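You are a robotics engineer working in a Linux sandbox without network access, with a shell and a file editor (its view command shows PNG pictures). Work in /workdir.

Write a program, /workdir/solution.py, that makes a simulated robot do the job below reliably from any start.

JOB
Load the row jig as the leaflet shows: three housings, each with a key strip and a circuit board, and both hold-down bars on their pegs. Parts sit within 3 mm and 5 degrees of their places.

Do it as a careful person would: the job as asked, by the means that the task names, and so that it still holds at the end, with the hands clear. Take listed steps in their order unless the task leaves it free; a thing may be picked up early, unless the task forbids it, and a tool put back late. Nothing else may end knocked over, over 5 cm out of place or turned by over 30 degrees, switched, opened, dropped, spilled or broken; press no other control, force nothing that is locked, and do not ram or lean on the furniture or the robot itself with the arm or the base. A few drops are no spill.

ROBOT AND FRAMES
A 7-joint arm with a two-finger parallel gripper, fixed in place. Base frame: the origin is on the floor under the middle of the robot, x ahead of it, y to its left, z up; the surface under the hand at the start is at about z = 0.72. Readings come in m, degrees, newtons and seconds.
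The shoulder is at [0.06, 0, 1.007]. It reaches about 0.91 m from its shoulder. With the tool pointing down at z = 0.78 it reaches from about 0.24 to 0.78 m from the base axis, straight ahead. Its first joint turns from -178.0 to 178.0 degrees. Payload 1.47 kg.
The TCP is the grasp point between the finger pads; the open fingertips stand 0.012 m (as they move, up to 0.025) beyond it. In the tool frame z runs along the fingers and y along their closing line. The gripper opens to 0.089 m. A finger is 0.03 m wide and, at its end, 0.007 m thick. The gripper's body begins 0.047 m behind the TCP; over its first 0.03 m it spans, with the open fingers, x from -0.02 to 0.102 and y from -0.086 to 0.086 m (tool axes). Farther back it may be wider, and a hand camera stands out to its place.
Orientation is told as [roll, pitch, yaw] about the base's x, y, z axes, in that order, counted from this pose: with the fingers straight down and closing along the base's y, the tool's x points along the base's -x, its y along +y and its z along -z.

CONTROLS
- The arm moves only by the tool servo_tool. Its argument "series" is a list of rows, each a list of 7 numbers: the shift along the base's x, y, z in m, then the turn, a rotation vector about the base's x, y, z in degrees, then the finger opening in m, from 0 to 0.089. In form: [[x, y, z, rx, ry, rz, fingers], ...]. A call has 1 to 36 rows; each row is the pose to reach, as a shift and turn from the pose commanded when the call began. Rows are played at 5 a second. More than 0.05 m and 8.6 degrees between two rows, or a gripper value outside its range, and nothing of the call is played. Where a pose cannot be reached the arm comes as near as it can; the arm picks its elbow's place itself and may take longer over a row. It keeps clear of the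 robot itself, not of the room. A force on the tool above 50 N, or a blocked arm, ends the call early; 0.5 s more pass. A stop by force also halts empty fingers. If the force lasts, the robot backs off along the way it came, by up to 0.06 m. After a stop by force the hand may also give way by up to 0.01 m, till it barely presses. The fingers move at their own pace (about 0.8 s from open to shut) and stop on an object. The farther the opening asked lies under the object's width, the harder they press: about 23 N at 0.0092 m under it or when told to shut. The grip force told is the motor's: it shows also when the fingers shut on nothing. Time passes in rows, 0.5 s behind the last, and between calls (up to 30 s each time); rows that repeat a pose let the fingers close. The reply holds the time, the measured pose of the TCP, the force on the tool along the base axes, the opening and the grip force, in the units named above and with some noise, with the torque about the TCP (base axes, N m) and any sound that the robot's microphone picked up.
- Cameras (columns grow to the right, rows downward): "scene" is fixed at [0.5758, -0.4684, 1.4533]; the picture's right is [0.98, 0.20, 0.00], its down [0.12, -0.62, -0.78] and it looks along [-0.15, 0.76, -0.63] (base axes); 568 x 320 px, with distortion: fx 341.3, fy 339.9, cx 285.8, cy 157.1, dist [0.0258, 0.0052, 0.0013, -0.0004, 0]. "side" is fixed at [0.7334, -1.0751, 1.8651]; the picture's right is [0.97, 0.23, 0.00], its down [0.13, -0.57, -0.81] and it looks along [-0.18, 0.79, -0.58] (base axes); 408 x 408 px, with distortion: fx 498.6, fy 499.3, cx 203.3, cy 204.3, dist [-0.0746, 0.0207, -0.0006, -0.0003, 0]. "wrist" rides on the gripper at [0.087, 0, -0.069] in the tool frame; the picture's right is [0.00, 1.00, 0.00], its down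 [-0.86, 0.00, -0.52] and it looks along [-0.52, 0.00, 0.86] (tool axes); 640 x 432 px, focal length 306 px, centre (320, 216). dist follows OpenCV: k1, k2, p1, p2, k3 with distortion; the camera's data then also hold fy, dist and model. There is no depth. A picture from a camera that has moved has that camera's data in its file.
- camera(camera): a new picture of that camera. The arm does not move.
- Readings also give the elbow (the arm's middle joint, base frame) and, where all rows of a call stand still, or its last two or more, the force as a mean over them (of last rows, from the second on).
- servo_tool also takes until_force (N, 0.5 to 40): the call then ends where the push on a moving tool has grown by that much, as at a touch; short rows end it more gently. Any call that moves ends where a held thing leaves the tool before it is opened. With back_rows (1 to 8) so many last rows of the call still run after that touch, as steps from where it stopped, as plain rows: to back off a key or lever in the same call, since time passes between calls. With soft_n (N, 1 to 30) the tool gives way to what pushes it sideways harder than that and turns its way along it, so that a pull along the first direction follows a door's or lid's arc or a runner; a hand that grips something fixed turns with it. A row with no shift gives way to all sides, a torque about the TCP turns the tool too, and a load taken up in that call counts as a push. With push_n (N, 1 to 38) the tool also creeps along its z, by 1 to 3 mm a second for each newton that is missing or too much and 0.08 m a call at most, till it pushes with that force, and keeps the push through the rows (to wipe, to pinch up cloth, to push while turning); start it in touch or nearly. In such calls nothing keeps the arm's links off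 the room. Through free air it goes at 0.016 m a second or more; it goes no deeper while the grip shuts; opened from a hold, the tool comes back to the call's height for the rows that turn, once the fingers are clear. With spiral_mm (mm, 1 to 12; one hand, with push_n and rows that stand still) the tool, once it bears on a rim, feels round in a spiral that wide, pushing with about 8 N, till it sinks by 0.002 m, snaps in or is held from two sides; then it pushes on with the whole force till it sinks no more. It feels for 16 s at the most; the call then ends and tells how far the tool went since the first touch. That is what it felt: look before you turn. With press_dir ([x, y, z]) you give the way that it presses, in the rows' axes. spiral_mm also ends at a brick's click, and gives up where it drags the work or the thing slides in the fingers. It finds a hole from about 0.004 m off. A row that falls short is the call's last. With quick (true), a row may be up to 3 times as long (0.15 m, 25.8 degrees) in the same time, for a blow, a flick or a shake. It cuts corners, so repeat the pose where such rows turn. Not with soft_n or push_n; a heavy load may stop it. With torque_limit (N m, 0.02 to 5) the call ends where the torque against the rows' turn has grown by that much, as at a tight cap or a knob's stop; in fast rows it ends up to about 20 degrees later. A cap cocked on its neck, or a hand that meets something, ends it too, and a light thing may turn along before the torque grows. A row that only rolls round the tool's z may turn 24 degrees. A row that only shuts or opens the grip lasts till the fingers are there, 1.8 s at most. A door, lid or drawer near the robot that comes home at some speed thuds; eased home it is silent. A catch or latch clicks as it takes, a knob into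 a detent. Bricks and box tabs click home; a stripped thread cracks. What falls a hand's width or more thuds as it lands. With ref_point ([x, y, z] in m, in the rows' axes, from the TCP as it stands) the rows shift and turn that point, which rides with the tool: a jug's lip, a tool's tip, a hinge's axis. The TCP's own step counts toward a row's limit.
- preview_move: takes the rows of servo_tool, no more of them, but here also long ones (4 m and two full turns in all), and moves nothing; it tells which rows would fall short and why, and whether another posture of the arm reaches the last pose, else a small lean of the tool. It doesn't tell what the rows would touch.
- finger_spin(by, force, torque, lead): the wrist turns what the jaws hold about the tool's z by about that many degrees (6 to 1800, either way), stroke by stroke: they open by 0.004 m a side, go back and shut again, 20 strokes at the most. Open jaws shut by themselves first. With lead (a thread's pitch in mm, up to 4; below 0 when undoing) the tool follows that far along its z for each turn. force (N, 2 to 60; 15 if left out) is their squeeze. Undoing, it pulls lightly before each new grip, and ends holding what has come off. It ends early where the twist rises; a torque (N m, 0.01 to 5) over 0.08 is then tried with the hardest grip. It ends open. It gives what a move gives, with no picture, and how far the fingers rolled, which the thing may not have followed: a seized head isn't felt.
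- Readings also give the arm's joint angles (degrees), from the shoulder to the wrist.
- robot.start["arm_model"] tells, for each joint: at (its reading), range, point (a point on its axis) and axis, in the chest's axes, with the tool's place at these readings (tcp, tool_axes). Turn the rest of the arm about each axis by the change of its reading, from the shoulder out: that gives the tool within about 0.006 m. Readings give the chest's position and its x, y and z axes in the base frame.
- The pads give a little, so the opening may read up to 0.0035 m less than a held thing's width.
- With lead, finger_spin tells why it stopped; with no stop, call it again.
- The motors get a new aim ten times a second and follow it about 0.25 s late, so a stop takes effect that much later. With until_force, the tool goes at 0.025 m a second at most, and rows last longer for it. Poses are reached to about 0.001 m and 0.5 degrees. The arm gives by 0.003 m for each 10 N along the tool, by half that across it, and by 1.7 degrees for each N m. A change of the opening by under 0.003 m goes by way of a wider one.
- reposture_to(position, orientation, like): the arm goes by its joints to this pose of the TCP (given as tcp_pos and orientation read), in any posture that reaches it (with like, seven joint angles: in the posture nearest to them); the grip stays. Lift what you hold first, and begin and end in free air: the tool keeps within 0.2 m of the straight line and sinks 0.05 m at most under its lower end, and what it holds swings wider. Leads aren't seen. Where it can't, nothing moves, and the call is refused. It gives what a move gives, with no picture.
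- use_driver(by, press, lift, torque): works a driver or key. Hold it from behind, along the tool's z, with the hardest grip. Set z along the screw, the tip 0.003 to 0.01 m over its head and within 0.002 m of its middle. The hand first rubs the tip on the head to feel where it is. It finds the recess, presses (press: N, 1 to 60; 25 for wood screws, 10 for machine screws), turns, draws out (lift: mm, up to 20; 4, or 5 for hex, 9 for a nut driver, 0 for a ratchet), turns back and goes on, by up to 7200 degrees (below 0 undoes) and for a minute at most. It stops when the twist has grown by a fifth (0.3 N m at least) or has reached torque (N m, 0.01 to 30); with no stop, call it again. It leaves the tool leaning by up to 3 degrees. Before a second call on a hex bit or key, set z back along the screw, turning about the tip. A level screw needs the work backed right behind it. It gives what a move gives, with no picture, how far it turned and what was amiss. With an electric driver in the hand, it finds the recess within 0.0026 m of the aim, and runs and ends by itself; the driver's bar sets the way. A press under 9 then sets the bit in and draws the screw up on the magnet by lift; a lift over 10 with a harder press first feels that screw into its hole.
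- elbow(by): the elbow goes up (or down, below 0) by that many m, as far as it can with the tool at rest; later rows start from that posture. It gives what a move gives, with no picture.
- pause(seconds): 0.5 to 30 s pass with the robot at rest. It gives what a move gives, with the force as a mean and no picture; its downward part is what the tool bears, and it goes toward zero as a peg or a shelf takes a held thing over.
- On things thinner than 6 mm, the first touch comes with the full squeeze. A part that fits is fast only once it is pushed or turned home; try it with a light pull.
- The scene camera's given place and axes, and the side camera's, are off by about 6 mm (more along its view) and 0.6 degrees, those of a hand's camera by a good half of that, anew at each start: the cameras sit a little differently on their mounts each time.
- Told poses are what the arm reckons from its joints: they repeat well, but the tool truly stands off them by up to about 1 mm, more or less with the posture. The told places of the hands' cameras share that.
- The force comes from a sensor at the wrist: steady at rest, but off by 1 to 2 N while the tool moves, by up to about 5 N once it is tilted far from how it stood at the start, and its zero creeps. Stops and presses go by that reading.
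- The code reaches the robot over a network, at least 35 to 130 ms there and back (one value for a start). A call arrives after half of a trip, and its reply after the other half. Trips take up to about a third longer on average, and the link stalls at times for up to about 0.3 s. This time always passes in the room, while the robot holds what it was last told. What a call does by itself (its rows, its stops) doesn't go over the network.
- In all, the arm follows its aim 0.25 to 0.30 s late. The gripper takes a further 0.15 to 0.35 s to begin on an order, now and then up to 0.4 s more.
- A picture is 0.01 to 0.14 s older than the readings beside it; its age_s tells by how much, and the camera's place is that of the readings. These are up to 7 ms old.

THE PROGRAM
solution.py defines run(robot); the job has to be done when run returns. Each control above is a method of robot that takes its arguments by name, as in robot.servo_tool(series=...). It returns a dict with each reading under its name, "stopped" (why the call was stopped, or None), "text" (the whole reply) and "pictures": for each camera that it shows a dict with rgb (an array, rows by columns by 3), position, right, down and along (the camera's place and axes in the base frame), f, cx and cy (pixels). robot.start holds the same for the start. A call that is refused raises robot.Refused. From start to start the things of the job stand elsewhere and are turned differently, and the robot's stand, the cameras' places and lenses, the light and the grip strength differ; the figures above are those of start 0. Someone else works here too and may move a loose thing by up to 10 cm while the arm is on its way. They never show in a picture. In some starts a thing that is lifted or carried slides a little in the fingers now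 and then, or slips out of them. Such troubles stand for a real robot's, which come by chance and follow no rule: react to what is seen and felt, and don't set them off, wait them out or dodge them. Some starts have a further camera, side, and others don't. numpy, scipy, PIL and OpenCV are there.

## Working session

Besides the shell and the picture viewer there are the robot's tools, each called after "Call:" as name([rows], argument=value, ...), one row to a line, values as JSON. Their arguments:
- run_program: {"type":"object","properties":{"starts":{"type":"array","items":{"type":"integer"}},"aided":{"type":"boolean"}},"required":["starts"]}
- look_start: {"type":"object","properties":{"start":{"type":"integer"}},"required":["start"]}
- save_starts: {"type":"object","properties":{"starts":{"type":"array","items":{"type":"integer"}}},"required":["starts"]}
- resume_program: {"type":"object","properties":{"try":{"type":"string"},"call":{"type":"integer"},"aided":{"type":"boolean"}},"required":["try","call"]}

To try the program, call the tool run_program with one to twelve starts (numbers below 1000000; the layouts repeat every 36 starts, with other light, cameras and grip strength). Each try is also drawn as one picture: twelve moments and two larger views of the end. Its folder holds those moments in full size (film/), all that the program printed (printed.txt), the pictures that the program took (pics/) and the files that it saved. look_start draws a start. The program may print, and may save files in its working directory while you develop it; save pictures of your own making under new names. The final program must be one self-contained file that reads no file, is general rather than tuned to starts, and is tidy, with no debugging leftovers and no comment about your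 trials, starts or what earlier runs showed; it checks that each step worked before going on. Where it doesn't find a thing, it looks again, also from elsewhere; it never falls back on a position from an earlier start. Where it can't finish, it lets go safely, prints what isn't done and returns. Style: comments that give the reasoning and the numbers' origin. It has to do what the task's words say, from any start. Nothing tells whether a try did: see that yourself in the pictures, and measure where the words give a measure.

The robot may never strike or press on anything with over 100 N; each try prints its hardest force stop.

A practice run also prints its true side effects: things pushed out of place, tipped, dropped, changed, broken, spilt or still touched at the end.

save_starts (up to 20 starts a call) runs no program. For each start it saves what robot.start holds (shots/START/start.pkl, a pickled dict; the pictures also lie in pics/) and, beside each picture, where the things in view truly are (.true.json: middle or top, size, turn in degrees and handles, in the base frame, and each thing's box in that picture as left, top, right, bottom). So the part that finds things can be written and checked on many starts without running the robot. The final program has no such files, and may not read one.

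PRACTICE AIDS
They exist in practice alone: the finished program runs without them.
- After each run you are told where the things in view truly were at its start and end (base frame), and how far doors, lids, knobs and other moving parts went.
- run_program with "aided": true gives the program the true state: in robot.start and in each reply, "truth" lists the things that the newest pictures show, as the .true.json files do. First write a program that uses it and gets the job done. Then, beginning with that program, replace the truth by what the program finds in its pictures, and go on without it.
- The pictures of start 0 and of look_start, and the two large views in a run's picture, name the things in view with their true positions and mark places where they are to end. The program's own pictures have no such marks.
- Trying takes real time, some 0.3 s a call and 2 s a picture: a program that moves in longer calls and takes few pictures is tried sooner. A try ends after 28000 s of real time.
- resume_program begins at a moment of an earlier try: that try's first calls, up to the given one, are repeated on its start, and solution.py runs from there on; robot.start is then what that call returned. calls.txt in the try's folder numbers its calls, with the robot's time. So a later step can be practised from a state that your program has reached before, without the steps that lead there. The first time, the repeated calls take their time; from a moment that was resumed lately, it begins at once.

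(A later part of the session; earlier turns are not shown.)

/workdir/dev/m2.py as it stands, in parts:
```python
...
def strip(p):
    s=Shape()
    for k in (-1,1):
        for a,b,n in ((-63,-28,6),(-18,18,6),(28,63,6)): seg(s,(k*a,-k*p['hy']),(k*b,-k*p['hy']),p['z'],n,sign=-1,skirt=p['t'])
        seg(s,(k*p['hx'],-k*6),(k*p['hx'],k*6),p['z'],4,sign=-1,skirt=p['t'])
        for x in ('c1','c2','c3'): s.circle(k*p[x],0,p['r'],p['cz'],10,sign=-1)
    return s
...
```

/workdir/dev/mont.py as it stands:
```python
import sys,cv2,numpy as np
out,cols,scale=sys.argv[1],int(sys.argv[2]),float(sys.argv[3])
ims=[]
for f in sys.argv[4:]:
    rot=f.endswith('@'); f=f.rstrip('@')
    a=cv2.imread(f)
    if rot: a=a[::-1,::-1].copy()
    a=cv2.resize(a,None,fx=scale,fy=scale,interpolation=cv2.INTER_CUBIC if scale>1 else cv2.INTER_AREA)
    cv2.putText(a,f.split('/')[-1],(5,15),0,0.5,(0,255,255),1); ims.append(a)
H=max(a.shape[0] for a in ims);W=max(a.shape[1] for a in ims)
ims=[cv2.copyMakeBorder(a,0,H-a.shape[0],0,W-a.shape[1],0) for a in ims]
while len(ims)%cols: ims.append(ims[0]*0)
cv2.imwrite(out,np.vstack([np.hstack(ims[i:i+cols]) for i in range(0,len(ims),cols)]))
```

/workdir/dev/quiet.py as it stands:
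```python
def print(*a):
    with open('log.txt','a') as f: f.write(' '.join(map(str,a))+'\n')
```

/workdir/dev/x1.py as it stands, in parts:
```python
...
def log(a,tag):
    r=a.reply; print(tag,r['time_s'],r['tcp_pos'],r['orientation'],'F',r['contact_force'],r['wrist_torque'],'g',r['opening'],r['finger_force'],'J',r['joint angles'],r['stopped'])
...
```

Call:
run_program(starts=[3,4,5,6,7,8])

```text
start 3: the program ran to its end; ended at 264 s after 206 calls; force stops 0; side effects: none; picture: runs/010_start3/film.png
truly, at the start (base frame, m): control panel housing middle [0.078, 0.494, 0.735], turned -40.0 degrees; rubber key strip middle [0.624, 0.243, 0.735], turned -45.0 degrees; display circuit board middle [0.472, 0.094, 0.738], turned -47.0 degrees; control panel housing middle [0.166, 0.579, 0.735], turned -52.0 degrees; rubber key strip middle [0.649, 0.265, 0.735], turned -46.0 degrees; display circuit board middle [0.528, 0.149, 0.738], turned -44.0 degrees; control panel housing middle [0.256, 0.654, 0.735], turned -45.0 degrees; rubber key strip middle [0.675, 0.287, 0.735], turned -45.0 degrees; display circuit board middle [0.584, 0.203, 0.738], turned -46.0 degrees; hold-down bar middle [0.647, 0.111, 0.735], turned -44.0 degrees; hold-down bar middle [0.699, 0.09, 0.735], turned -42.0 degrees; leaflet middle [0.576, 0.593, 0.853], turned -46.0 degrees; foam parts rest middle [0.564, 0.182, 0.727], turned -46.0 degrees
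truly, at the end (base frame, m): control panel housing middle [0.328, 0.299, 0.745], turned -45.0 degrees; rubber key strip middle [0.405, 0.376, 0.737], turned -45.0 degrees; display circuit board middle [0.453, 0.425, 0.747], turned -45.0 degrees; control panel housing middle [0.39, 0.361, 0.745], turned -45.0 degrees; rubber key strip middle [0.467, 0.44, 0.737], turned 135.0 degrees; display circuit board middle [0.391, 0.363, 0.747], turned -45.0 degrees; control panel housing middle [0.452, 0.424, 0.745], turned -45.0 degrees; rubber key strip middle [0.342, 0.315, 0.737], turned -45.0 degrees; display circuit board middle [0.582, 0.201, 0.738], turned -46.0 degrees; hold-down bar middle [0.454, 0.294, 0.765], turned -45.0 degrees; hold-down bar middle [0.323, 0.426, 0.765], turned -45.0 degrees; leaflet middle [0.576, 0.593, 0.853], turned -46.0 degrees; foam parts rest middle [0.564, 0.182, 0.727], turned -46.0 degrees
truly, parts that move: mailer left inner wall turns from 90 (shut) to 0 (open) degrees: 0 at the start, 0 to 0 on the way, 0 at the end

start 4: the program ran to its end; ended at 267 s after 207 calls; force stops 0; side effects: none; picture: runs/010_start4/film.png
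truly, at the start (base frame, m): control panel housing middle [0.305, 0.25, 0.735], turned -95.0 degrees; rubber key strip middle [0.518, -0.317, 0.735], turned -89.0 degrees; display circuit board middle [0.305, -0.321, 0.738], turned -90.0 degrees; control panel housing middle [0.417, 0.24, 0.735], turned -91.0 degrees; rubber key strip middle [0.551, -0.319, 0.735], turned -90.0 degrees; display circuit board middle [0.383, -0.32, 0.738], turned -88.0 degrees; control panel housing middle [0.55, 0.259, 0.735], turned 108.0 degrees; rubber key strip middle [0.585, -0.321, 0.735], turned -89.0 degrees; display circuit board middle [0.461, -0.319, 0.738], turned -90.0 degrees; hold-down bar middle [0.442, -0.434, 0.735], turned -90.0 degrees; hold-down bar middle [0.468, -0.498, 0.735], turned 87.0 degrees; leaflet middle [0.721, -0.132, 0.853], turned -90.0 degrees
truly, at the end (base frame, m): control panel housing middle [0.334, -0.071, 0.75], turned 91.0 degrees; rubber key strip middle [0.517, -0.318, 0.735], turned -89.0 degrees; display circuit board middle [0.433, -0.068, 0.749], turned -90.0 degrees; control panel housing middle [0.43, -0.07, 0.745], turned -90.0 degrees; rubber key strip middle [0.521, -0.07, 0.75], turned -89.0 degrees; display circuit board middle [0.385, -0.32, 0.738], turned -88.0 degrees; control panel housing middle [0.523, -0.07, 0.75], turned -89.0 degrees; rubber key strip middle [0.585, -0.321, 0.735], turned -89.0 degrees; display circuit board middle [0.459, -0.319, 0.738], turned -90.0 degrees; hold-down bar middle [0.43, 0.023, 0.777], turned -90.0 degrees; hold-down bar middle [0.431, -0.164, 0.776], turned 90.0 degrees; leaflet middle [0.721, -0.132, 0.853], turned -90.0 degrees; foam parts rest middle [0.433, -0.32, 0.727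], turned -89.0 degrees
truly, parts that move: mailer left inner wall turns from 90 (shut) to 0 (open) degrees: 0 at the start, 0 to 0 on the way, 0 at the end

start 5: the program ran to its end; ended at 294 s after 207 calls; force stops 0; side effects: none; picture: runs/010_start5/film.png
truly, at the start (base frame, m): control panel housing middle [0.085, 0.438, 0.735], turned -50.0 degrees; rubber key strip middle [0.637, 0.172, 0.735], turned -47.0 degrees; display circuit board middle [0.482, 0.028, 0.738], turned -48.0 degrees; control panel housing middle [0.161, 0.52, 0.735], turned -48.0 degrees; rubber key strip middle [0.663, 0.193, 0.735], turned -48.0 degrees; display circuit board middle [0.539, 0.08, 0.738], turned -46.0 degrees; control panel housing middle [0.238, 0.607, 0.735], turned -36.0 degrees; rubber key strip middle [0.689, 0.215, 0.735], turned -47.0 degrees; display circuit board middle [0.597, 0.133, 0.738], turned -48.0 degrees; hold-down bar middle [0.652, 0.027, 0.735], turned -45.0 degrees; hold-down bar middle [0.757, -0.046, 0.735], turned 117.0 degrees; foam parts rest middle [0.576, 0.113, 0.727], turned -47.0 degrees
truly, at the end (base frame, m): control panel housing middle [0.328, 0.229, 0.745], turned -45.0 degrees; rubber key strip middle [0.484, 0.263, 0.755], turned 73.0 degrees; display circuit board middle [0.391, 0.292, 0.747], turned -45.0 degrees; control panel housing middle [0.39, 0.291, 0.745], turned -45.0 degrees; rubber key strip middle [0.465, 0.377, 0.75], turned 150.0 degrees; display circuit board middle [0.512, 0.155, 0.747], turned -74.0 degrees; control panel housing middle [0.359, 0.444, 0.761], turned -42.0 degrees; rubber key strip middle [0.342, 0.244, 0.737], turned 136.0 degrees; display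 circuit board middle [0.329, 0.23, 0.747], turned -45.0 degrees; hold-down bar middle [0.619, -0.028, 0.735], turned -44.0 degrees; hold-down bar middle [0.455, 0.223, 0.772], turned 135.0 degrees; leaflet middle [0.537, 0.555, 0.853], turned -44.0 degrees; foam parts rest middle [0.576, 0.113, 0.727], turned -47.0 degrees
truly, parts that move: mailer left inner wall turns from 90 (shut) to 0 (open) degrees: 0 at the start, 0 to 0 on the way, 0 at the end; mailer left wall top turns from 90 (shut) to 0 (open) degrees: 0 at the start, 0 to 0 on the way, 0 at the end

start 6: the program ran to its end; ended at 279 s after 211 calls; force stops 0; side effects: none; picture: runs/010_start6/film.png
truly, at the start (base frame, m): control panel housing middle [0.338, 0.243, 0.735], turned -91.0 degrees; rubber key strip middle [0.509, -0.334, 0.735], turned -90.0 degrees; display circuit board middle [0.297, -0.333, 0.738], turned -91.0 degrees; control panel housing middle [0.435, 0.262, 0.735], turned 91.0 degrees; rubber key strip middle [0.542, -0.336, 0.735], turned -91.0 degrees; display circuit board middle [0.374, -0.334, 0.738], turned -89.0 degrees; control panel housing middle [0.573, 0.242, 0.735], turned -79.0 degrees; rubber key strip middle [0.576, -0.338, 0.735], turned -90.0 degrees; display circuit board middle [0.453, -0.334, 0.738], turned -91.0 degrees; hold-down bar middle [0.424, -0.444, 0.735], turned -90.0 degrees; hold-down bar middle [0.452, -0.545, 0.735], turned 94.0 degrees; foam parts rest middle [0.424, -0.335, 0.727], turned -90.0 degrees; leaflet middle [0.725, -0.141, 0.853], turned -89.0 degrees
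truly, at the end (base frame, m): control panel housing middle [0.347, -0.07, 0.75], turned -90.0 degrees; rubber key strip middle [0.426, -0.114, 0.734], turned -86.0 degrees; display circuit board middle [0.431, -0.071, 0.742], turned -90.0 degrees; control panel housing middle [0.448, 0.261, 0.735], turned 91.0 degrees; rubber key strip middle [0.53, -0.232, 0.75], turned -90.0 degrees; display circuit board middle [0.381, -0.335, 0.738], turned -90.0 degrees; control panel housing middle [0.519, -0.07, 0.745], turned -90.0 degrees; rubber key strip middle [0.37, -0.07, 0.746], turned -90.0 degrees; display circuit board middle [0.45, -0.335, 0.738], turned -91.0 degrees; hold-down bar middle [0.431, 0.023, 0.773], turned -90.0 degrees; hold-down bar middle [0.431, -0.164, 0.773], turned 90.0 degrees; leaflet middle [0.725, -0.141, 0.853], turned -89.0 degrees; foam parts rest middle [0.424, -0.335, 0.727], turned -90.0 degrees
truly, parts that move: mailer left inner wall turns from 90 (shut) to 0 (open) degrees: 0 at the start, 0 to 0 on the way, 0 at the end

start 7: the program ran to its end; ended at 266 s after 207 calls; force stops 0; side effects: none; picture: runs/010_start7/film.png
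truly, at the start (base frame, m): control panel housing middle [0.065, 0.426, 0.735], turned -40.0 degrees; rubber key strip middle [0.64, 0.173, 0.735], turned -44.0 degrees; display circuit board middle [0.49, 0.022, 0.738], turned -46.0 degrees; control panel housing middle [0.155, 0.516, 0.735], turned -44.0 degrees; rubber key strip middle [0.665, 0.195, 0.735], turned -46.0 degrees; display circuit board middle [0.546, 0.077, 0.738], turned -44.0 degrees; control panel housing middle [0.27, 0.577, 0.735], turned 121.0 degrees; rubber key strip middle [0.69, 0.218, 0.735], turned -45.0 degrees; display circuit board middle [0.601, 0.133, 0.738], turned -46.0 degrees; hold-down bar middle [0.666, 0.029, 0.735], turned -44.0 degrees; hold-down bar middle [0.741, -0.016, 0.735], turned 125.0 degrees; foam parts rest middle [0.581, 0.112, 0.727], turned -45.0 degrees
truly, at the end (base frame, m): control panel housing middle [0.328, 0.229, 0.745], turned -45.0 degrees; rubber key strip middle [0.404, 0.306, 0.737], turned -45.0 degrees; display circuit board middle [0.389, 0.293, 0.747], turned -45.0 degrees; control panel housing middle [0.452, 0.353, 0.745], turned -45.0 degrees; rubber key strip middle [0.467, 0.368, 0.737], turned -45.0 degrees; display circuit board middle [0.551, 0.081, 0.738], turned -44.0 degrees; control panel housing middle [0.39, 0.291, 0.745], turned -45.0 degrees; rubber key strip middle [0.342, 0.244, 0.737], turned -45.0 degrees; display circuit board middle [0.329, 0.231, 0.747], turned -45.0 degrees; hold-down bar middle [0.455, 0.224, 0.765], turned -45.0 degrees; hold-down bar middle [0.322, 0.356, 0.765], turned 135.0 degrees; leaflet middle [0.6, 0.501, 0.853], turned -45.0 degrees; foam parts rest middle [0.581, 0.112, 0.727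], turned -45.0 degrees
truly, parts that move: mailer left inner wall turns from 90 (shut) to 0 (open) degrees: 0 at the start, 0 to 0 on the way, 0 at the end; mailer left wall top turns from 90 (shut) to 0 (open) degrees: 0 at the start, 0 to 0 on the way, 0 at the end

start 8: the program ran to its end; ended at 283 s after 205 calls; force stops 0; side effects: none; picture: runs/010_start8/film.png
truly, at the start (base frame, m): control panel housing middle [0.132, 0.402, 0.735], turned -42.0 degrees; rubber key strip middle [0.679, 0.149, 0.735], turned -43.0 degrees; display circuit board middle [0.533, -0.006, 0.738], turned -45.0 degrees; control panel housing middle [0.199, 0.503, 0.735], turned -47.0 degrees; rubber key strip middle [0.704, 0.171, 0.735], turned -44.0 degrees; display circuit board middle [0.587, 0.051, 0.738], turned -42.0 degrees; control panel housing middle [0.303, 0.634, 0.735], turned 102.0 degrees; rubber key strip middle [0.728, 0.194, 0.735], turned -43.0 degrees; display circuit board middle [0.641, 0.107, 0.738], turned -44.0 degrees; hold-down bar middle [0.684, -0.023, 0.735], turned -45.0 degrees; hold-down bar middle [0.761, -0.05, 0.735], turned -33.0 degrees; foam parts rest middle [0.622, 0.086, 0.727], turned -44.0 degrees
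truly, at the end (base frame, m): control panel housing middle [0.426, 0.255, 0.745], turned -45.0 degrees; rubber key strip middle [0.441, 0.269, 0.737], turned -45.0 degrees; display circuit board middle [0.488, 0.319, 0.747], turned -45.0 degrees; control panel housing middle [0.487, 0.318, 0.745], turned -45.0 degrees; rubber key strip middle [0.502, 0.332, 0.737], turned -45.0 degrees; display circuit board middle [0.575, 0.039, 0.738], turned -44.0 degrees; control panel housing middle [0.366, 0.196, 0.75], turned -45.0 degrees; rubber key strip middle [0.381, 0.211, 0.746], turned -45.0 degrees; display circuit board middle [0.646, 0.111, 0.738], turned -45.0 degrees; hold-down bar middle [0.492, 0.189, 0.773], turned -45.0 degrees; hold-down bar middle [0.359, 0.321, 0.773], turned -45.0 degrees; leaflet middle [0.636, 0.466, 0.853], turned -45.0 degrees; foam parts rest middle [0.622, 0.086, 0.727], turned -44.0 degrees
truly, parts that move: mailer left inner wall turns from 90 (shut) to 0 (open) degrees: 0 at the start, 0 to 0 on the way, 0 at the end
```

```bash
cd /workdir; ls runs runs/010*
```

```text
runs:
002_start1
004_start4
005_start11
006_start11
007_start11
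008_start11
009_start11
010_start3
010_start4
010_start5
010_start6
010_start7
010_start8

runs/010_start3:
calls.txt
film
film.png
log.txt
pics
printed.txt
solution.py

runs/010_start4:
calls.txt
film
film.png
log.txt
pics
printed.txt
solution.py

runs/010_start5:
calls.txt
film
film.png
log.txt
pics
printed.txt
solution.py

runs/010_start6:
calls.txt
film
film.png
log.txt
pics
printed.txt
solution.py

runs/010_start7:
calls.txt
film
film.png
log.txt
pics
printed.txt
solution.py

runs/010_start8:
calls.txt
film
film.png
log.txt
pics
printed.txt
solution.py
```

```bash
cd /workdir; cat > dev/brief.py <<'E'
import sys,re,ast
import numpy as np
for d in sys.argv[1:]:
    print('=====',d)
    for l in open(d+'/log.txt'):
        w=l.split()
        if l.startswith('jig') : print(l.strip())
        if len(w)>1 and w[0] in 'hsbr' and w[1][0]=='0': 
            print('   ',re.sub(r'np.float64','',l.strip()))
        if len(w)>1 and w[1].endswith('fit'):
            v=ast.literal_eval(l[l.index('['):l.index(']')+1])
            if float(w[2])<0.5 or np.abs(v[:2]).max()>1.5 or np.abs(v[3:]).max()>(3.5 if w[0]=='r' else 2) or (abs(v[2])>1.5 and w[1]!='touchfit'): print(l.strip()[:110])
        if w[0] in('shut','lift','hover'):
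            g=float(l.split(' g ')[1].split()[0])
            if min(abs(g-x) for x in (0.069,0.016,0.059,0.018))>0.001: print('   opening',w[0],w[1],g)
        if w[0]=='down' and 'stopped' in l: print('   down stopped',w[1])
        if ' in housing' in l or ' in jig' in l: print('->',l.strip())
E
python3 dev/brief.py runs/010_start3 runs/010_start4 runs/010_start7 runs/010_start8
```

```text
===== runs/010_start3
jig [389.39, 360.76, 719.81, -0.06, -0.03, -45.12] 0.8888348788528804 fix [-0.93, 2.23, 1.46, 0.39, 0.35, 0.19]
    h 0.7 [0.93, 0.34] [-301.06, 112.15, 0.08, 0.03, -0.01, -0.1]
    h 0.51 [0.32, 0.74] [-311.56, -4.48, 0.1, 0.0, -0.0, -6.58]
    h 0.45 [0.94, 0.41] [-314.62, -126.44, 0.02, 0.03, 0.0, 4.9]
    h 0.31 [0.16, 0.14] [-436.35, 115.76, 0.02, -0.0, 0.0, 178.3]
    s 0.72 [0.87] [251.04, 116.22, 10.94, -0.0, 0.01, 178.76]
    s 0.7 [0.86] [248.63, 82.72, 10.98, 0.0, -0.01, -0.15]
    s 0.61 [0.92] [253.4, 149.84, 10.99, 0.01, -0.0, -0.34]
    s 0.53 [0.26] [163.62, -35.85, 11.01, 0.0, 0.0, 90.27]
    b 0.77 [0.76] [247.71, -129.92, 16.92, 0.02, 0.0, -1.39]
    b 0.77 [0.76] [248.68, -51.87, 16.93, 0.01, 0.0, 0.7]
    b 0.52 [0.68] [249.4, 26.29, 16.92, -0.0, -0.01, -1.34]
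    b 0.47 [0.28] [248.53, -92.17, 16.96, -0.0, 0.0, 178.62]
    r 0.89 [0.98] [409.6, 27.93, 0.16, 0.0, -0.02, 93.48]
    r 0.86 [0.98] [358.47, 5.65, 0.07, 0.01, 0.02, 90.84]
    r 0.45 [0.44] [419.4, -132.26, 0.03, 0.0, -0.01, 93.52]
-> housing in jig [-0.93, 88.7, 10.04, 0.44, -0.17, -0.09]
-> housing in jig [0.55, 0.63, 9.98, 0.35, -0.14, -0.14]
-> housing in jig [-0.17, -87.07, 9.63, 0.41, -0.17, -0.13]
s endfit 0.52 1.0 [-1.67, -0.59, 0.86, -0.15, 1.02, 0.11]
-> strip in housing [-1.41, 21.23, 4.23, -0.14, 1.01, 0.11]
-> strip in housing [0.28, 21.18, 3.68, 1.1, -0.77, -0.06]
-> strip in housing [-0.0, 21.04, 4.08, 0.75, -0.76, 0.06]
-> board in housing [0.35, 2.0, 15.01, -0.82, 0.77, 0.62]
-> board in housing [-0.67, 1.54, 14.98, -0.3, 0.63, -0.01]
   opening shut 206.1 0.0467
b shutfit 0.47 0.81 [-0.65, -2.19, -0.16, -0.18, 0.24, -0.02]
   opening lift 207.8 0.0464
b liftfit 0.1 0.81 [0.25, -0.07, 0.73, -1.41, -1.28, 0.99] held [-0.44, 4.02, 22.62, 178.27, 0.8, -1.06]
   opening hover 211.6 0.0464
b hoverfit 0.02 0.81 [0.28, -0.34, -0.47, -0.08, -1.23, 0.28]
b touchfit 0.06 0.84 [2.31, 0.37, 3.03, 1.12, -0.21, 0.9]
b dropfit 0.06 0.93 [0.6, 0.4, 0.6, 0.2, 0.97, 0.02]
b endfit 0.06 1.0 [-0.5, 0.94, -0.17, 0.3, 0.64, -0.22]
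-> board in housing [-0.26, 2.75, 15.92, 0.31, 0.79, -0.14]
r hoverfit 0.91 0.47 [1.7, 0.13, 1.61, -0.2, 0.74, 0.03]
r dropfit 0.87 0.48 [1.51, -1.08, 1.39, -1.06, 1.93, 0.08]
r endfit 0.79 0.74 [1.07, -0.79, 2.65, -0.38, 2.16, 0.08]
-> bar in jig [-92.91, 0.32, 33.96, -0.37, 2.17, 90.03]
-> bar in jig [93.05, 0.47, 32.39, -0.76, 1.28, 89.98]
===== runs/010_start4
jig [431.22, -69.58, 720.22, 0.06, -0.0, -89.93] 0.9002928564916668 fix [0.45, -4.2, -2.94, 0.25, -0.2, 0.21]
    h 0.59 [0.37, 0.87] [-328.76, 119.74, -0.08, 0.01, -0.01, -161.62]
    h 0.5 [0.68, 0.33] [-310.33, -12.98, 0.02, 0.01, 0.01, -1.24]
    h 0.43 [0.3, 0.23] [-330.47, -124.11, -0.01, -0.0, 0.0, 175.41]
    h 0.26 [0.13, 0.14] [-441.16, -10.35, 0.02, 0.0, 0.0, 179.72]
    s 0.69 [0.75] [248.4, 120.08, 10.96, -0.0, 0.0, 0.04]
    s 0.64 [0.76] [246.88, 86.31, 10.94, 0.0, -0.0, 1.23]
    s 0.55 [0.29] [163.79, 79.73, 11.02, 0.0, -0.0, 89.9]
    s 0.52 [0.74] [250.05, 153.53, 10.99, 0.0, -0.0, 0.74]
    b 0.76 [0.57] [250.48, -48.35, 17.01, 0.0, 0.0, 1.82]
    b 0.72 [0.6] [251.24, -126.14, 17.0, 0.01, 0.0, -0.38]
    b 0.51 [0.5] [249.24, 30.12, 16.96, -0.0, -0.0, 0.01]
    b 0.5 [0.24] [251.54, -88.2, 17.01, -0.0, -0.0, 179.57]
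    r 0.89 [0.91] [364.77, 10.86, 0.14, 0.01, 0.02, 89.97]
    r 0.86 [0.95] [427.61, 36.6, 0.21, -0.0, -0.01, 87.09]
    r 0.45 [0.64] [435.79, 196.59, 0.03, 0.0, 0.01, 87.07]
-> housing in jig [-0.87, 88.32, 9.58, 0.02, 0.2, 0.18]
h prefit 0.4 0.89 [-0.33, 1.05, 0.14, 0.0, -0.03, -0.85]
-> housing in jig [0.03, 0.97, 9.6, 1.04, -0.09, 0.02]
h prefit 0.19 0.9 [0.32, -1.14, -0.06, -0.0, 0.0, -0.03]
h shutfit 0.32 0.66 [1.17, 0.5, -0.17, 1.64, 0.07, -0.41]
h liftfit 0.34 0.66 [-0.05, 0.01, -0.09, 0.43, 0.05, 0.09] held [0.32, -0.35, 24.64, -178.04, -0.2, 0.47]
h hoverfit 0.38 0.66 [1.84, 0.25, 0.45, 4.01, -0.14, 0.14]
h touchfit 0.25 0.63 [1.06, -0.3, 13.37, -0.02, 0.44, 0.16]
h dropfit 0.16 0.75 [-0.12, -1.58, 0.36, -3.69, 0.66, 0.53]
h endfit 0.23 0.89 [0.4, -1.53, 1.84, -3.68, -0.26, 0.86]
-> housing in jig [0.29, -89.96, 11.49, -3.56, -0.2, 0.82]
   opening hover 116.8 0.0033
s hoverfit 0.15 0.43 [0.44, -0.23, 0.52, -0.15, 0.19, 0.1]
s touchfit 0.23 0.42 [-2.83, 0.29, 4.41, -0.22, -1.78, 0.15]
s dropfit 0.19 1.0 [0.61, -1.25, 1.61, 0.19, 1.17, -0.2]
s endfit 0.17 1.0 [0.39, -1.22, 1.26, 0.42, 1.68, -0.09]
-> strip in housing [0.69, 19.83, 4.79, 0.41, 1.66, -0.13]
   opening shut 133.8 0.0
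   opening lift 134.9 0.004
s liftfit 0.31 0.44 [1.05, -0.72, 1.47, -0.02, -0.28, -0.0] held [-0.61, 2.35, 33.44, -179.2, -1.15, -0.15]
   opening hover 138.8 0.004
s hoverfit 0.3 0.43 [-1.46, -0.96, 0.65, 0.17, 1.28, -0.04]
s touchfit 0.21 0.47 [3.66, -0.78, 11.59, -0.68, -2.27, 0.38]
s dropfit 0.17 0.89 [0.06, -2.14, -1.09, 0.09, -0.59, -0.06]
s endfit 0.2 1.0 [0.1, -2.25, -1.06, 0.19, -0.01, -0.08]
-> strip in housing [0.0, 19.07, 2.3, 0.21, 0.03, 0.01]
s prefit 0.34 1.0 [-0.03, 2.77, -0.01, -0.0, 0.01, 0.52]
   down stopped 150.2
   opening shut 151.6 0.004
s shutfit 0.23 0.46 [-0.97, 0.98, -2.81, -0.13, 2.95, -0.71]
   opening lift 153.5 0.004
s liftfit 0.16 0.46 [-0.46, -0.67, -0.32, 0.09, 0.47, 0.92] held [-2.64, -1.3, 40.13, -179.97, -3.59, -0.18]
   opening hover 157.6 0.004
s hoverfit 0.36 0.46 [1.77, 0.96, 2.69, -0.25, -0.77, -0.31]
s touchfit 0.22 0.46 [0.07, 1.03, 9.65, -0.09, -2.46, -0.06]
s dropfit 0.17 1.0 [1.72, 0.15, 2.35, 0.34, -0.84, -0.29]
s endfit 0.24 1.0 [1.65, -0.03, 0.24, 0.6, -0.94, -0.55]
-> strip in housing [1.83, 19.51, 3.81, 0.6, -0.95, 0.03]
   opening shut 170.8 0.0469
   opening lift 172.7 0.0455
b liftfit 0.08 0.75 [0.57, 0.85, 0.32, -0.48, 0.82, -1.34] held [-0.02, -1.22, 23.15, 179.87, -0.95, 1.18]
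   opening hover 176.4 0.0455
b hoverfit 0.16 0.75 [-1.22, -0.89, -1.26, 0.72, 0.73, -0.33]
b touchfit 0.19 0.74 [0.88, 0.13, -0.67, -2.19, -0.29, -0.7]
b dropfit 0.16 1.0 [0.79, 0.39, 1.04, 0.58, -0.43, -0.55]
b endfit 0.17 1.0 [1.62, 1.38, 0.73, 0.66, 0.05, -0.55]
-> board in housing [1.73, 3.47, 16.66, 0.67, 0.05, -0.61]
b dropfit 0.33 1.0 [-1.16, -0.07, -0.85, -2.16, 2.05, 1.26]
b endfit 0.61 1.0 [-0.34, 0.84, 0.88, 3.2, 2.48, 0.51]
-> board in housing [-0.71, 2.58, 16.72, 3.2, 2.49, 0.51]
   opening shut 208.7 0.0455
b shutfit 0.59 0.81 [0.1, -1.87, -0.29, 0.46, 0.14, 0.1]
   opening lift 211.1 0.0459
b liftfit 0.08 0.83 [1.17, 0.05, 0.68, -1.44, 0.88, 0.33] held [0.99, 4.45, 22.56, 178.61, -1.29, -0.24]
   opening hover 214.8 0.0459
b hoverfit 0.25 0.83 [-0.69, 0.04, -1.55, 0.34, 1.38, -0.09]
b touchfit 0.21 0.83 [-0.34, -1.68, 6.12, 1.24, -0.42, -0.26]
b dropfit 0.11 0.94 [-0.08, 0.23, 0.48, -0.52, 0.36, 0.31]
b endfit 0.12 1.0 [2.75, -1.02, 2.21, 0.0, 1.35, 0.61]
-> board in housing [1.4, 0.49, 18.23, 0.01, 1.35, 1.11]
r hoverfit 0.91 0.49 [1.07, -0.01, 2.63, -2.22, 0.45, 0.03]
r dropfit 0.81 0.5 [13.84, -0.1, 11.38, -0.33, 1.66, -0.17]
r endfit 0.7 0.72 [16.01, 0.43, 12.72, 2.63, 0.42, -0.12]
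-> bar in jig [-94.24, 15.46, 44.09, 2.65, 0.44, 89.84]
r liftfit 0.87 0.54 [-1.72, -0.35, -0.96, -0.92, -0.04, 0.01] held [-2.49, -0.5, 37.68, -177.6, -0.53, -0.3]
r hoverfit 0.86 0.52 [1.56, 0.16, 1.81, 0.7, 0.51, 0.01]
r dropfit 0.75 0.52 [10.51, -0.43, 10.29, -3.14, 1.42, -0.01]
r endfit 0.83 0.74 [11.72, -0.5, 13.34, -3.72, 1.86, -0.0]
-> bar in jig [93.85, 11.0, 44.6, -3.76, 1.84, 90.11]
===== runs/010_start7
jig [389.22, 290.8, 719.73, -0.0, 0.0, -45.15] 0.9065732340196947 fix [0.5, -0.66, 6.49, -0.21, 0.23, -0.01]
    h 0.58 [0.75, 0.31] [-325.38, -6.97, 0.07, 0.0, 0.02, 0.69]
    h 0.52 [0.8, 0.33] [-287.16, 116.67, 0.01, 0.02, 0.01, 166.24]
    h 0.42 [0.92, 0.34] [-325.36, -134.4, -0.01, 0.04, 0.02, 4.7]
    h 0.26 [0.16, 0.21] [-414.22, 146.75, 0.02, 0.0, 0.0, -13.6]
    s 0.69 [0.9] [261.55, 128.61, 10.98, 0.0, -0.01, -0.6]
    s 0.66 [0.9] [259.54, 95.07, 11.01, 0.0, -0.01, 0.54]
    s 0.54 [0.88] [263.6, 162.16, 11.02, 0.01, -0.01, 0.39]
    s 0.46 [0.24] [456.29, 110.38, 11.0, 0.0, -0.0, 79.51]
    b 0.75 [0.79] [261.04, -39.5, 16.92, 0.01, 0.0, 1.19]
    b 0.74 [0.81] [260.81, -117.74, 16.87, 0.03, 0.0, -0.83]
    b 0.55 [0.7] [260.91, 38.62, 17.0, -0.0, -0.01, -0.57]
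    b 0.48 [0.31] [261.3, -79.84, 16.93, -0.01, -0.0, 179.21]
    r 0.87 [0.99] [464.65, 33.35, 0.16, -0.0, -0.02, 79.63]
    r 0.85 [0.96] [380.35, 12.65, 0.17, 0.01, -0.01, 91.1]
    r 0.44 [0.43] [435.87, -124.18, 0.02, -0.0, -0.01, 79.66]
-> housing in jig [-0.25, 88.79, 9.53, 0.49, -0.1, -0.06]
-> housing in jig [-1.16, -0.25, 10.08, 0.07, 0.19, -0.0]
-> housing in jig [-0.34, -87.21, 9.72, 0.49, -0.04, -0.07]
-> strip in housing [1.16, 21.72, 4.66, 1.27, -0.85, 0.17]
s touchfit 0.61 0.89 [-0.85, 1.66, 12.12, 0.37, -0.01, -0.02]
-> strip in housing [-0.07, 21.21, 3.86, 1.76, -1.11, 0.26]
-> strip in housing [-0.34, 21.62, 4.35, 1.04, -0.73, 0.18]
   opening shut 169.0 0.0464
b shutfit 0.22 0.77 [0.35, 1.73, -0.29, -0.28, 0.45, -0.24]
   opening lift 170.6 0.0456
b liftfit 0.09 0.75 [0.4, 0.55, 0.33, -0.02, -1.0, -1.2] held [0.5, -1.2, 23.13, 179.13, 0.49, 1.39]
   opening hover 174.3 0.0456
b hoverfit 0.16 0.76 [-0.01, 0.56, -0.54, 2.73, 1.09, 0.76]
b touchfit 0.17 0.76 [0.39, 0.3, -2.19, -1.38, -0.08, 0.07]
b dropfit 0.12 1.0 [-0.32, 0.34, 0.28, -3.37, -0.55, -0.05]
b endfit 0.19 1.0 [-1.42, 0.85, -1.17, -3.62, -1.6, -0.48]
-> board in housing [-1.25, 2.43, 15.18, -3.6, -1.49, -0.39]
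-> board in housing [-0.53, 2.26, 15.51, -0.94, 0.59, -0.04]
b touchfit 0.88 0.93 [-0.11, 1.63, 7.55, 0.43, 0.06, -0.08]
-> board in housing [-0.7, 2.31, 15.62, -0.07, 0.48, 0.02]
r hoverfit 0.89 0.48 [2.5, 0.45, 1.61, -1.09, 0.32, -0.08]
-> bar in jig [-93.61, -0.01, 31.78, -0.36, 0.11, 90.07]
r prefit 0.92 0.73 [-1.54, 0.13, 0.02, -0.01, -0.0, -0.02]
-> bar in jig [93.82, -0.44, 30.87, -1.25, 0.06, 89.89]
===== runs/010_start8
jig [425.25, 254.76, 719.82, 0.04, -0.02, -45.14] 0.8903741254847394 fix [0.5, -1.08, 2.27, 0.11, -0.34, 0.5]
    h 0.56 [0.3, 0.74] [-335.63, 15.2, 0.14, -0.0, 0.02, -1.7]
    h 0.48 [0.97, 0.4] [-311.5, -103.73, 0.09, 0.01, 0.01, 3.05]
    h 0.38 [0.98, 0.37] [-354.54, 180.54, 0.03, 0.02, -0.02, 146.62]
    h 0.27 [0.17, 0.15] [-472.43, 17.91, 0.03, 0.0, -0.0, 0.21]
    s 0.7 [0.9] [256.1, 138.85, 10.98, 0.0, -0.01, 0.79]
    s 0.66 [0.89] [254.86, 105.3, 10.96, 0.0, -0.01, 1.88]
    s 0.56 [0.91] [257.34, 172.48, 11.0, 0.01, -0.01, 1.7]
    s 0.45 [0.2] [437.1, -6.35, 11.0, -0.0, 0.0, 101.75]
    b 0.75 [0.84] [261.23, -107.31, 16.9, 0.02, 0.0, 0.48]
    b 0.71 [0.73] [259.54, -28.83, 16.93, 0.01, 0.0, 2.6]
    b 0.53 [0.75] [257.59, 48.96, 17.03, -0.0, -0.0, 0.77]
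    b 0.49 [0.32] [260.69, -69.62, 16.95, -0.01, -0.0, -179.05]
    r 0.89 [1.0] [453.3, 22.93, 0.15, 0.0, -0.01, 101.67]
    r 0.88 [0.96] [379.29, -12.01, 0.11, 0.01, 0.02, 90.53]
    r 0.45 [0.57] [420.96, 179.56, 0.01, 0.0, 0.0, 101.66]
-> housing in jig [-0.95, 87.95, 9.94, 0.29, -0.17, -0.01]
-> housing in jig [0.58, 0.22, 9.96, 0.41, -0.04, -0.15]
-> housing in jig [0.38, -88.08, 10.11, 0.09, 0.26, 0.16]
-> strip in housing [0.67, 21.12, 4.23, 1.15, -0.81, -0.03]
-> strip in housing [1.11, 20.33, 3.85, 0.27, -0.75, -0.44]
-> strip in housing [0.89, 21.58, 3.98, 0.96, -1.22, -0.2]
-> board in housing [0.04, 1.53, 15.39, 0.06, 0.38, -0.12]
   opening lift 199.4 0.0465
b liftfit 0.12 0.78 [-1.15, -0.72, -0.04, 0.22, -0.59, -0.33] held [-1.91, 0.96, 18.94, -179.25, 0.5, 0.49]
   opening hover 203.3 0.0465
b hoverfit 0.17 0.78 [0.47, 0.09, -1.82, -0.92, 0.4, 0.86]
b touchfit 0.24 0.78 [1.11, 0.56, 5.51, 0.49, -0.31, 0.11]
b dropfit 0.21 1.0 [-1.54, 0.55, -1.68, -0.71, 0.33, -0.56]
b endfit 0.19 1.0 [-1.18, 0.76, -0.51, -0.31, 1.46, -1.36]
-> board in housing [-1.13, 1.9, 15.28, -0.29, 1.58, -1.45]
   opening shut 217.9 0.0445
b shutfit 0.2 0.75 [-0.04, 0.78, -1.15, -0.28, 0.66, -1.34]
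   opening lift 220.5 0.0459
b liftfit 0.07 0.76 [-0.81, -0.2, 0.06, -0.11, 0.18, -0.54] held [-2.59, 0.27, 24.26, 179.31, -0.81, 1.51]
   opening hover 224.4 0.0459
b hoverfit 0.15 0.76 [0.56, -0.6, 1.47, -2.04, -0.49, -0.13]
b touchfit 0.2 0.76 [-0.02, -1.01, -1.27, 3.16, 0.51, -0.18]
b dropfit 0.18 1.0 [0.33, 0.12, 1.2, -0.64, -0.02, -0.11]
b endfit 0.12 1.0 [1.14, 0.35, 1.57, 0.66, 2.52, 0.3]
-> board in housing [1.41, 2.73, 17.32, 0.68, 2.51, 0.15]
r touchfit 0.92 0.45 [0.45, -1.07, 8.12, 0.3, 4.0, 0.11]
r dropfit 0.71 0.52 [8.55, -0.89, 6.91, -0.73, 3.58, 0.09]
r endfit 0.72 0.72 [9.71, -0.83, 7.25, -0.24, 2.64, 0.08]
-> bar in jig [-92.78, 8.69, 38.4, -0.25, 2.63, 90.07]
r touchfit 0.85 0.47 [-0.33, -0.8, 8.28, -0.51, 3.65, 0.04]
r dropfit 0.79 0.52 [2.63, -0.61, 6.72, -0.21, 3.35, 0.03]
r endfit 0.94 0.74 [0.96, -0.4, 7.75, 0.1, 3.38, 0.01]
-> bar in jig [93.99, 0.24, 38.93, 0.08, 3.34, 90.04]
```

```bash
cd /workdir; python3 dev/brief.py runs/010_start5 runs/010_start6 | grep -v -E "^[sbr] (touch|drop)fit 0.[012]"
```

```text
===== runs/010_start5
jig [389.93, 290.14, 720.07, -0.01, 0.05, -45.0] 0.913995596471943 fix [1.32, 0.18, 1.71, -0.17, -0.02, -0.2]
    h 0.67 [0.98, 0.33] [-330.78, 117.3, -0.04, 0.03, 0.0, 8.73]
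    h 0.53 [0.3, 0.74] [-324.06, 0.78, -0.03, -0.0, -0.0, -2.5]
    h 0.46 [0.4, 0.96] [-319.77, -109.88, -0.1, 0.03, 0.01, -5.04]
    h 0.3 [0.2, 0.23] [-196.5, 138.15, -0.02, 0.01, 0.0, -171.19]
    s 0.69 [0.9] [261.91, 124.44, 11.01, -0.0, 0.01, 177.15]
    s 0.65 [0.87] [258.53, 90.97, 11.01, -0.0, 0.01, 178.27]
    s 0.57 [0.91] [265.3, 157.97, 11.01, -0.01, 0.01, 178.04]
    s 0.44 [0.26] [458.03, -26.75, 10.99, 0.0, -0.0, 71.53]
    b 0.75 [0.84] [254.66, -43.61, 16.93, 0.01, 0.0, -1.07]
    b 0.74 [0.84] [251.41, -121.62, 16.91, 0.03, 0.0, -3.31]
    b 0.55 [0.73] [257.68, 34.49, 17.02, -0.0, -0.01, -2.89]
    b 0.46 [0.34] [253.26, -83.77, 16.95, -0.01, -0.0, 176.68]
    r 0.89 [0.96] [372.19, -1.1, 0.15, 0.01, 0.01, 90.05]
    r 0.87 [0.97] [497.97, 21.41, 0.18, -0.01, -0.02, 71.54]
    r 0.45 [0.51] [371.97, 158.24, 0.03, 0.01, 0.01, 90.09]
h hoverfit 0.15 0.64 [-1.08, -0.34, 0.43, -1.35, 0.4, -0.16]
h touchfit 0.17 0.66 [-3.5, 1.42, 17.16, 0.62, 1.15, 0.31]
h dropfit 0.15 0.79 [0.22, -0.06, 1.2, 1.44, -0.33, -0.43]
h endfit 0.17 0.89 [-1.05, -0.43, 3.22, -1.41, -0.6, -0.71]
-> housing in jig [-1.51, 88.38, 13.71, -1.4, -0.59, -0.62]
-> housing in jig [0.09, 0.08, 9.63, 0.42, -0.14, 0.03]
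-> housing in jig [-0.5, -87.6, 9.49, 0.3, -0.12, 0.17]
s touchfit 0.83 0.89 [-1.95, 0.09, 24.47, 0.72, 0.64, -0.1]
s endfit 0.27 1.0 [0.12, 0.48, 2.46, 0.41, 2.28, -2.7]
-> strip in housing [1.1, 21.66, 6.19, 0.43, 2.2, -2.86]
   opening hover 143.0 0.004
s hoverfit 0.17 0.42 [0.79, -0.09, -0.3, 0.36, 0.29, -0.51]
s endfit 0.24 1.0 [2.7, -1.33, -1.22, -1.03, -1.6, 0.27]
-> strip in housing [3.36, 19.89, 2.58, -1.01, -1.59, 0.31]
-> strip in housing [-0.73, 21.54, 3.4, 1.01, 0.79, 0.6]
   opening hover 192.3 0.0464
b hoverfit 0.08 0.77 [0.16, -0.26, 1.06, 0.32, -0.84, -0.36]
b endfit 0.04 1.0 [-1.56, 0.0, -2.02, -1.09, -0.76, -0.84]
-> board in housing [-0.83, 1.03, 13.98, -1.09, -0.76, -0.14]
-> board in housing [-0.44, 2.62, 15.61, 0.41, 0.14, 0.52]
-> board in housing [-0.29, 2.37, 15.67, -0.87, 0.51, 0.45]
   opening shut 252.3 0.0067
r shutfit 0.06 0.21 [-1.07, -0.8, 0.28, -0.01, -0.25, -0.4]
   opening lift 254.1 0.0067
r liftfit 0.0 0.2 [0.0, 0.0, -0.0, -0.0, 0.0, 0.0] held [-1.44, 1.03, 37.39, 179.95, 0.71, 0.33]
   opening hover 258.9 0.0067
r hoverfit 0.13 0.21 [-0.1, -0.15, -0.06, 0.07, -0.2, 0.4]
r endfit 0.11 0.74 [4.65, 0.04, 5.22, 0.62, 1.95, -1.09]
-> bar in jig [-93.49, 3.97, 36.32, 0.58, 1.89, 88.76]
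r dropfit 0.79 0.63 [3.9, 0.02, 6.01, 0.74, -1.62, 0.0]
r endfit 0.85 0.72 [4.57, -0.04, 6.57, 0.03, -1.39, 0.01]
-> bar in jig [93.77, 3.34, 37.77, 0.01, -1.4, 90.04]
===== runs/010_start6
jig [430.34, -69.94, 719.8, -0.01, -0.01, -90.11] 0.9174500293832608 fix [0.54, 0.28, 3.04, 0.03, 0.02, 0.0]
    h 0.68 [0.98, 0.36] [-312.23, 141.42, 0.14, 0.04, -0.01, 10.49]
    h 0.6 [0.31, 0.81] [-331.12, 3.21, 0.08, 0.01, -0.0, -179.4]
    h 0.46 [0.97, 0.35] [-313.35, -93.72, 0.06, 0.04, 0.01, -0.55]
    h 0.28 [0.13, 0.17] [-170.22, 152.44, 0.01, -0.01, -0.0, -178.04]
    s 0.7 [0.93] [265.72, 112.07, 10.98, 0.0, -0.01, -0.86]
    s 0.68 [0.91] [263.48, 78.45, 11.05, 0.0, -0.01, 0.24]
    s 0.57 [0.86] [267.97, 145.61, 11.0, 0.01, -0.01, 0.01]
    s 0.46 [0.21] [446.62, 97.93, 11.0, -0.0, -0.0, 94.39]
    b 0.77 [0.93] [264.13, -55.94, 16.93, 0.01, 0.0, 0.83]
    b 0.75 [0.94] [263.39, -133.99, 16.9, 0.03, 0.0, -1.33]
    b 0.55 [0.76] [264.34, 22.1, 17.05, -0.0, -0.01, -0.96]
    b 0.45 [0.28] [264.21, -95.86, 16.96, -0.01, -0.0, 178.67]
    r 0.89 [0.96] [373.87, -5.65, 0.23, 0.0, 0.04, 90.39]
    r 0.88 [1.0] [475.45, 21.9, 0.24, -0.01, 0.01, 94.47]
    r 0.45 [0.51] [372.8, 153.94, 0.02, 0.0, 0.0, 90.37]
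-> housing in jig [-0.34, 88.96, 10.35, 0.29, -0.05, -0.05]
   opening hover 66.8 0.0576
h hoverfit 0.15 0.6 [-0.04, -0.02, 2.05, -0.05, -0.54, -0.91]
h touchfit 0.04 0.57 [-8.04, 0.67, 0.22, -0.31, 1.13, 3.17]
h dropfit 0.04 0.63 [0.12, 0.63, 0.18, 0.31, 0.08, -0.16]
h endfit 0.11 0.87 [0.64, 0.42, 2.93, 1.99, -0.63, 0.11]
-> housing in jig [1.36, 0.0, 12.89, 2.0, -0.65, 0.15]
h liftfit 0.78 0.7 [0.06, -0.28, -2.06, -0.51, 0.09, -0.03] held [-0.58, -0.29, 25.92, 178.98, 0.26, -179.92]
h hoverfit 0.83 0.71 [-0.27, -0.17, -1.68, 0.1, 0.21, 0.0]
-> housing in jig [-0.59, -87.26, 10.26, 0.17, -0.02, -0.1]
   opening hover 118.8 0.0039
s hoverfit 0.3 0.46 [0.16, 0.0, 2.24, 0.22, -1.32, 0.31]
s endfit 0.1 1.0 [-1.44, -0.33, -1.56, -1.09, 2.12, 3.6]
-> strip in housing [-2.09, 21.23, 1.88, -1.09, 2.1, 3.9]
   opening hover 144.2 0.0039
s hoverfit 0.0 0.41 [-0.0, 0.0, 0.0, 0.0, 0.0, -0.0]
s endfit 0.0 1.0 [0.87, 0.15, -0.35, -0.02, -0.05, 1.35]
-> strip in housing [1.88, 21.23, 3.23, -0.03, -0.06, 2.37]
-> strip in housing [0.62, 21.28, 3.97, 0.91, -1.15, -0.32]
   opening shut 176.0 0.0468
b shutfit 0.19 0.79 [0.83, -0.69, -0.88, -0.24, 0.21, -0.6]
   opening lift 177.7 0.0465
b liftfit 0.04 0.79 [-0.26, -1.47, 0.47, 0.01, -0.3, 1.68] held [-1.05, 3.05, 23.13, 179.44, -0.17, -1.0]
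   opening hover 181.7 0.0465
b hoverfit 0.06 0.81 [1.1, -0.12, -0.76, 0.45, 1.05, -0.09]
b endfit 0.11 1.0 [0.38, -0.03, 1.1, -1.35, -1.96, -0.24]
-> board in housing [0.15, 1.12, 16.82, -1.34, -1.93, -0.24]
b dropfit 0.56 1.0 [0.6, -0.6, -5.94, 1.0, -1.4, -0.04]
b endfit 0.9 1.0 [0.21, -0.55, -7.89, -2.6, -1.31, -0.07]
-> board in housing [-0.14, 0.53, 8.12, -2.6, -1.28, 0.23]
   opening shut 214.4 0.0444
b shutfit 0.25 0.77 [0.17, -0.27, 0.71, 0.05, -0.51, -0.05]
   opening lift 216.3 0.0456
b liftfit 0.07 0.78 [0.59, 0.14, -0.72, -0.4, 0.98, -0.61] held [-0.34, 1.26, 23.06, 179.62, -0.5, 0.62]
   opening hover 220.0 0.0456
b hoverfit 0.07 0.78 [-1.18, -0.2, 0.39, -0.29, -0.85, 1.41]
b endfit 0.06 1.0 [0.83, 0.38, -1.62, -1.62, -0.48, 2.41]
-> board in housing [0.71, 1.78, 14.1, -1.6, -0.41, 2.51]
r touchfit 0.87 0.48 [-1.55, -0.23, 7.6, -1.16, 3.64, -0.04]
r dropfit 0.76 0.52 [4.12, -0.52, 6.32, -0.06, 3.63, -0.05]
r endfit 0.87 0.73 [4.86, -0.59, 6.64, -1.33, 4.64, -0.05]
-> bar in jig [-92.88, 3.72, 37.8, -1.41, 4.66, 89.92]
r dropfit 0.75 0.53 [4.1, -0.1, 6.54, -0.29, 3.23, 0.26]
r endfit 0.84 0.75 [4.05, -0.11, 6.65, 0.91, 4.65, 0.29]
-> bar in jig [93.71, 3.3, 37.69, 0.91, 4.61, 90.28]
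```

```bash
cd /workdir; F=($(ls runs/010_start5/pics/*_wrist.png)); G=($(ls runs/010_start6/pics/*_wrist.png)); python3 dev/mont.py view/a.png 4 0.7 ${F[10]} ${F[11]} ${F[12]} ${F[14]} ${F[38]} ${F[39]} ${F[52]} ${F[53]} ${F[71]} ${F[72]} ${F[73]} ${F[85]} ${G[17]} ${G[18]} ${G[24]} ${G[85]}; grep -E "^(pre|down|shut|lift|hover) " runs/010_start5/log.txt | head -5 | cut -c1-150;  grep -E "^(r pre|r shut)" runs/010_start5/log.txt
```

```text
pre 38.9 [0.2391, 0.6072, 0.8035] [0.2, 0.0, -36.7] F [0.1, -0.2, -0.5] [0.02, 0.01, 0.0] g 0.082 0.1 J [51.7, 46.0, 29.8, 83.6, -25.4, 56.9, -55.5] N
down 42.1 [0.2392, 0.6075, 0.7438] [0.0, 0.0, -36.1] F [0.2, -0.2, 0.1] [0.03, 0.03, 0.0] g 0.082 0.1 J [53.0, 51.9, 27.6, 83.6, -27.9, 51.4, -54.8] N
shut 43.6 [0.2392, 0.6074, 0.7441] [0.0, 0.0, -36.1] F [-0.1, -0.8, 0.7] [0.02, 0.02, -0.01] g 0.0696 27.3 J [53.0, 51.9, 27.6, 83.6, -27.9, 51.4, -54
lift 45.6 [0.2392, 0.6073, 0.8039] [0.0, 0.0, -36.1] F [0.1, -0.2, -1.0] [0.04, 0.01, 0.01] g 0.0696 26.7 J [51.7, 46.2, 29.9, 83.3, -25.4, 57.3, -56.
hover 49.1 [0.4433, 0.3635, 0.8298] [0.1, 0.0, -44.8] F [0.9, 0.2, -1.3] [-0.04, 0.11, 0.0] g 0.058 0.0 J [16.1, 23.8, 29.5, 113.3, -15.8, 46.7, -80.7
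r prefit 0.92 0.74 [-1.41, 0.17, 0.05, -0.01, -0.0, -0.05]
r shutfit 0.06 0.21 [-1.07, -0.8, 0.28, -0.01, -0.25, -0.4]
r prefit 0.91 0.73 [-1.39, -0.03, 0.03, 0.0, -0.02, -0.0]
r shutfit 0.86 0.5 [0.52, 0.74, 0.79, 1.92, 0.57, -0.01]
```

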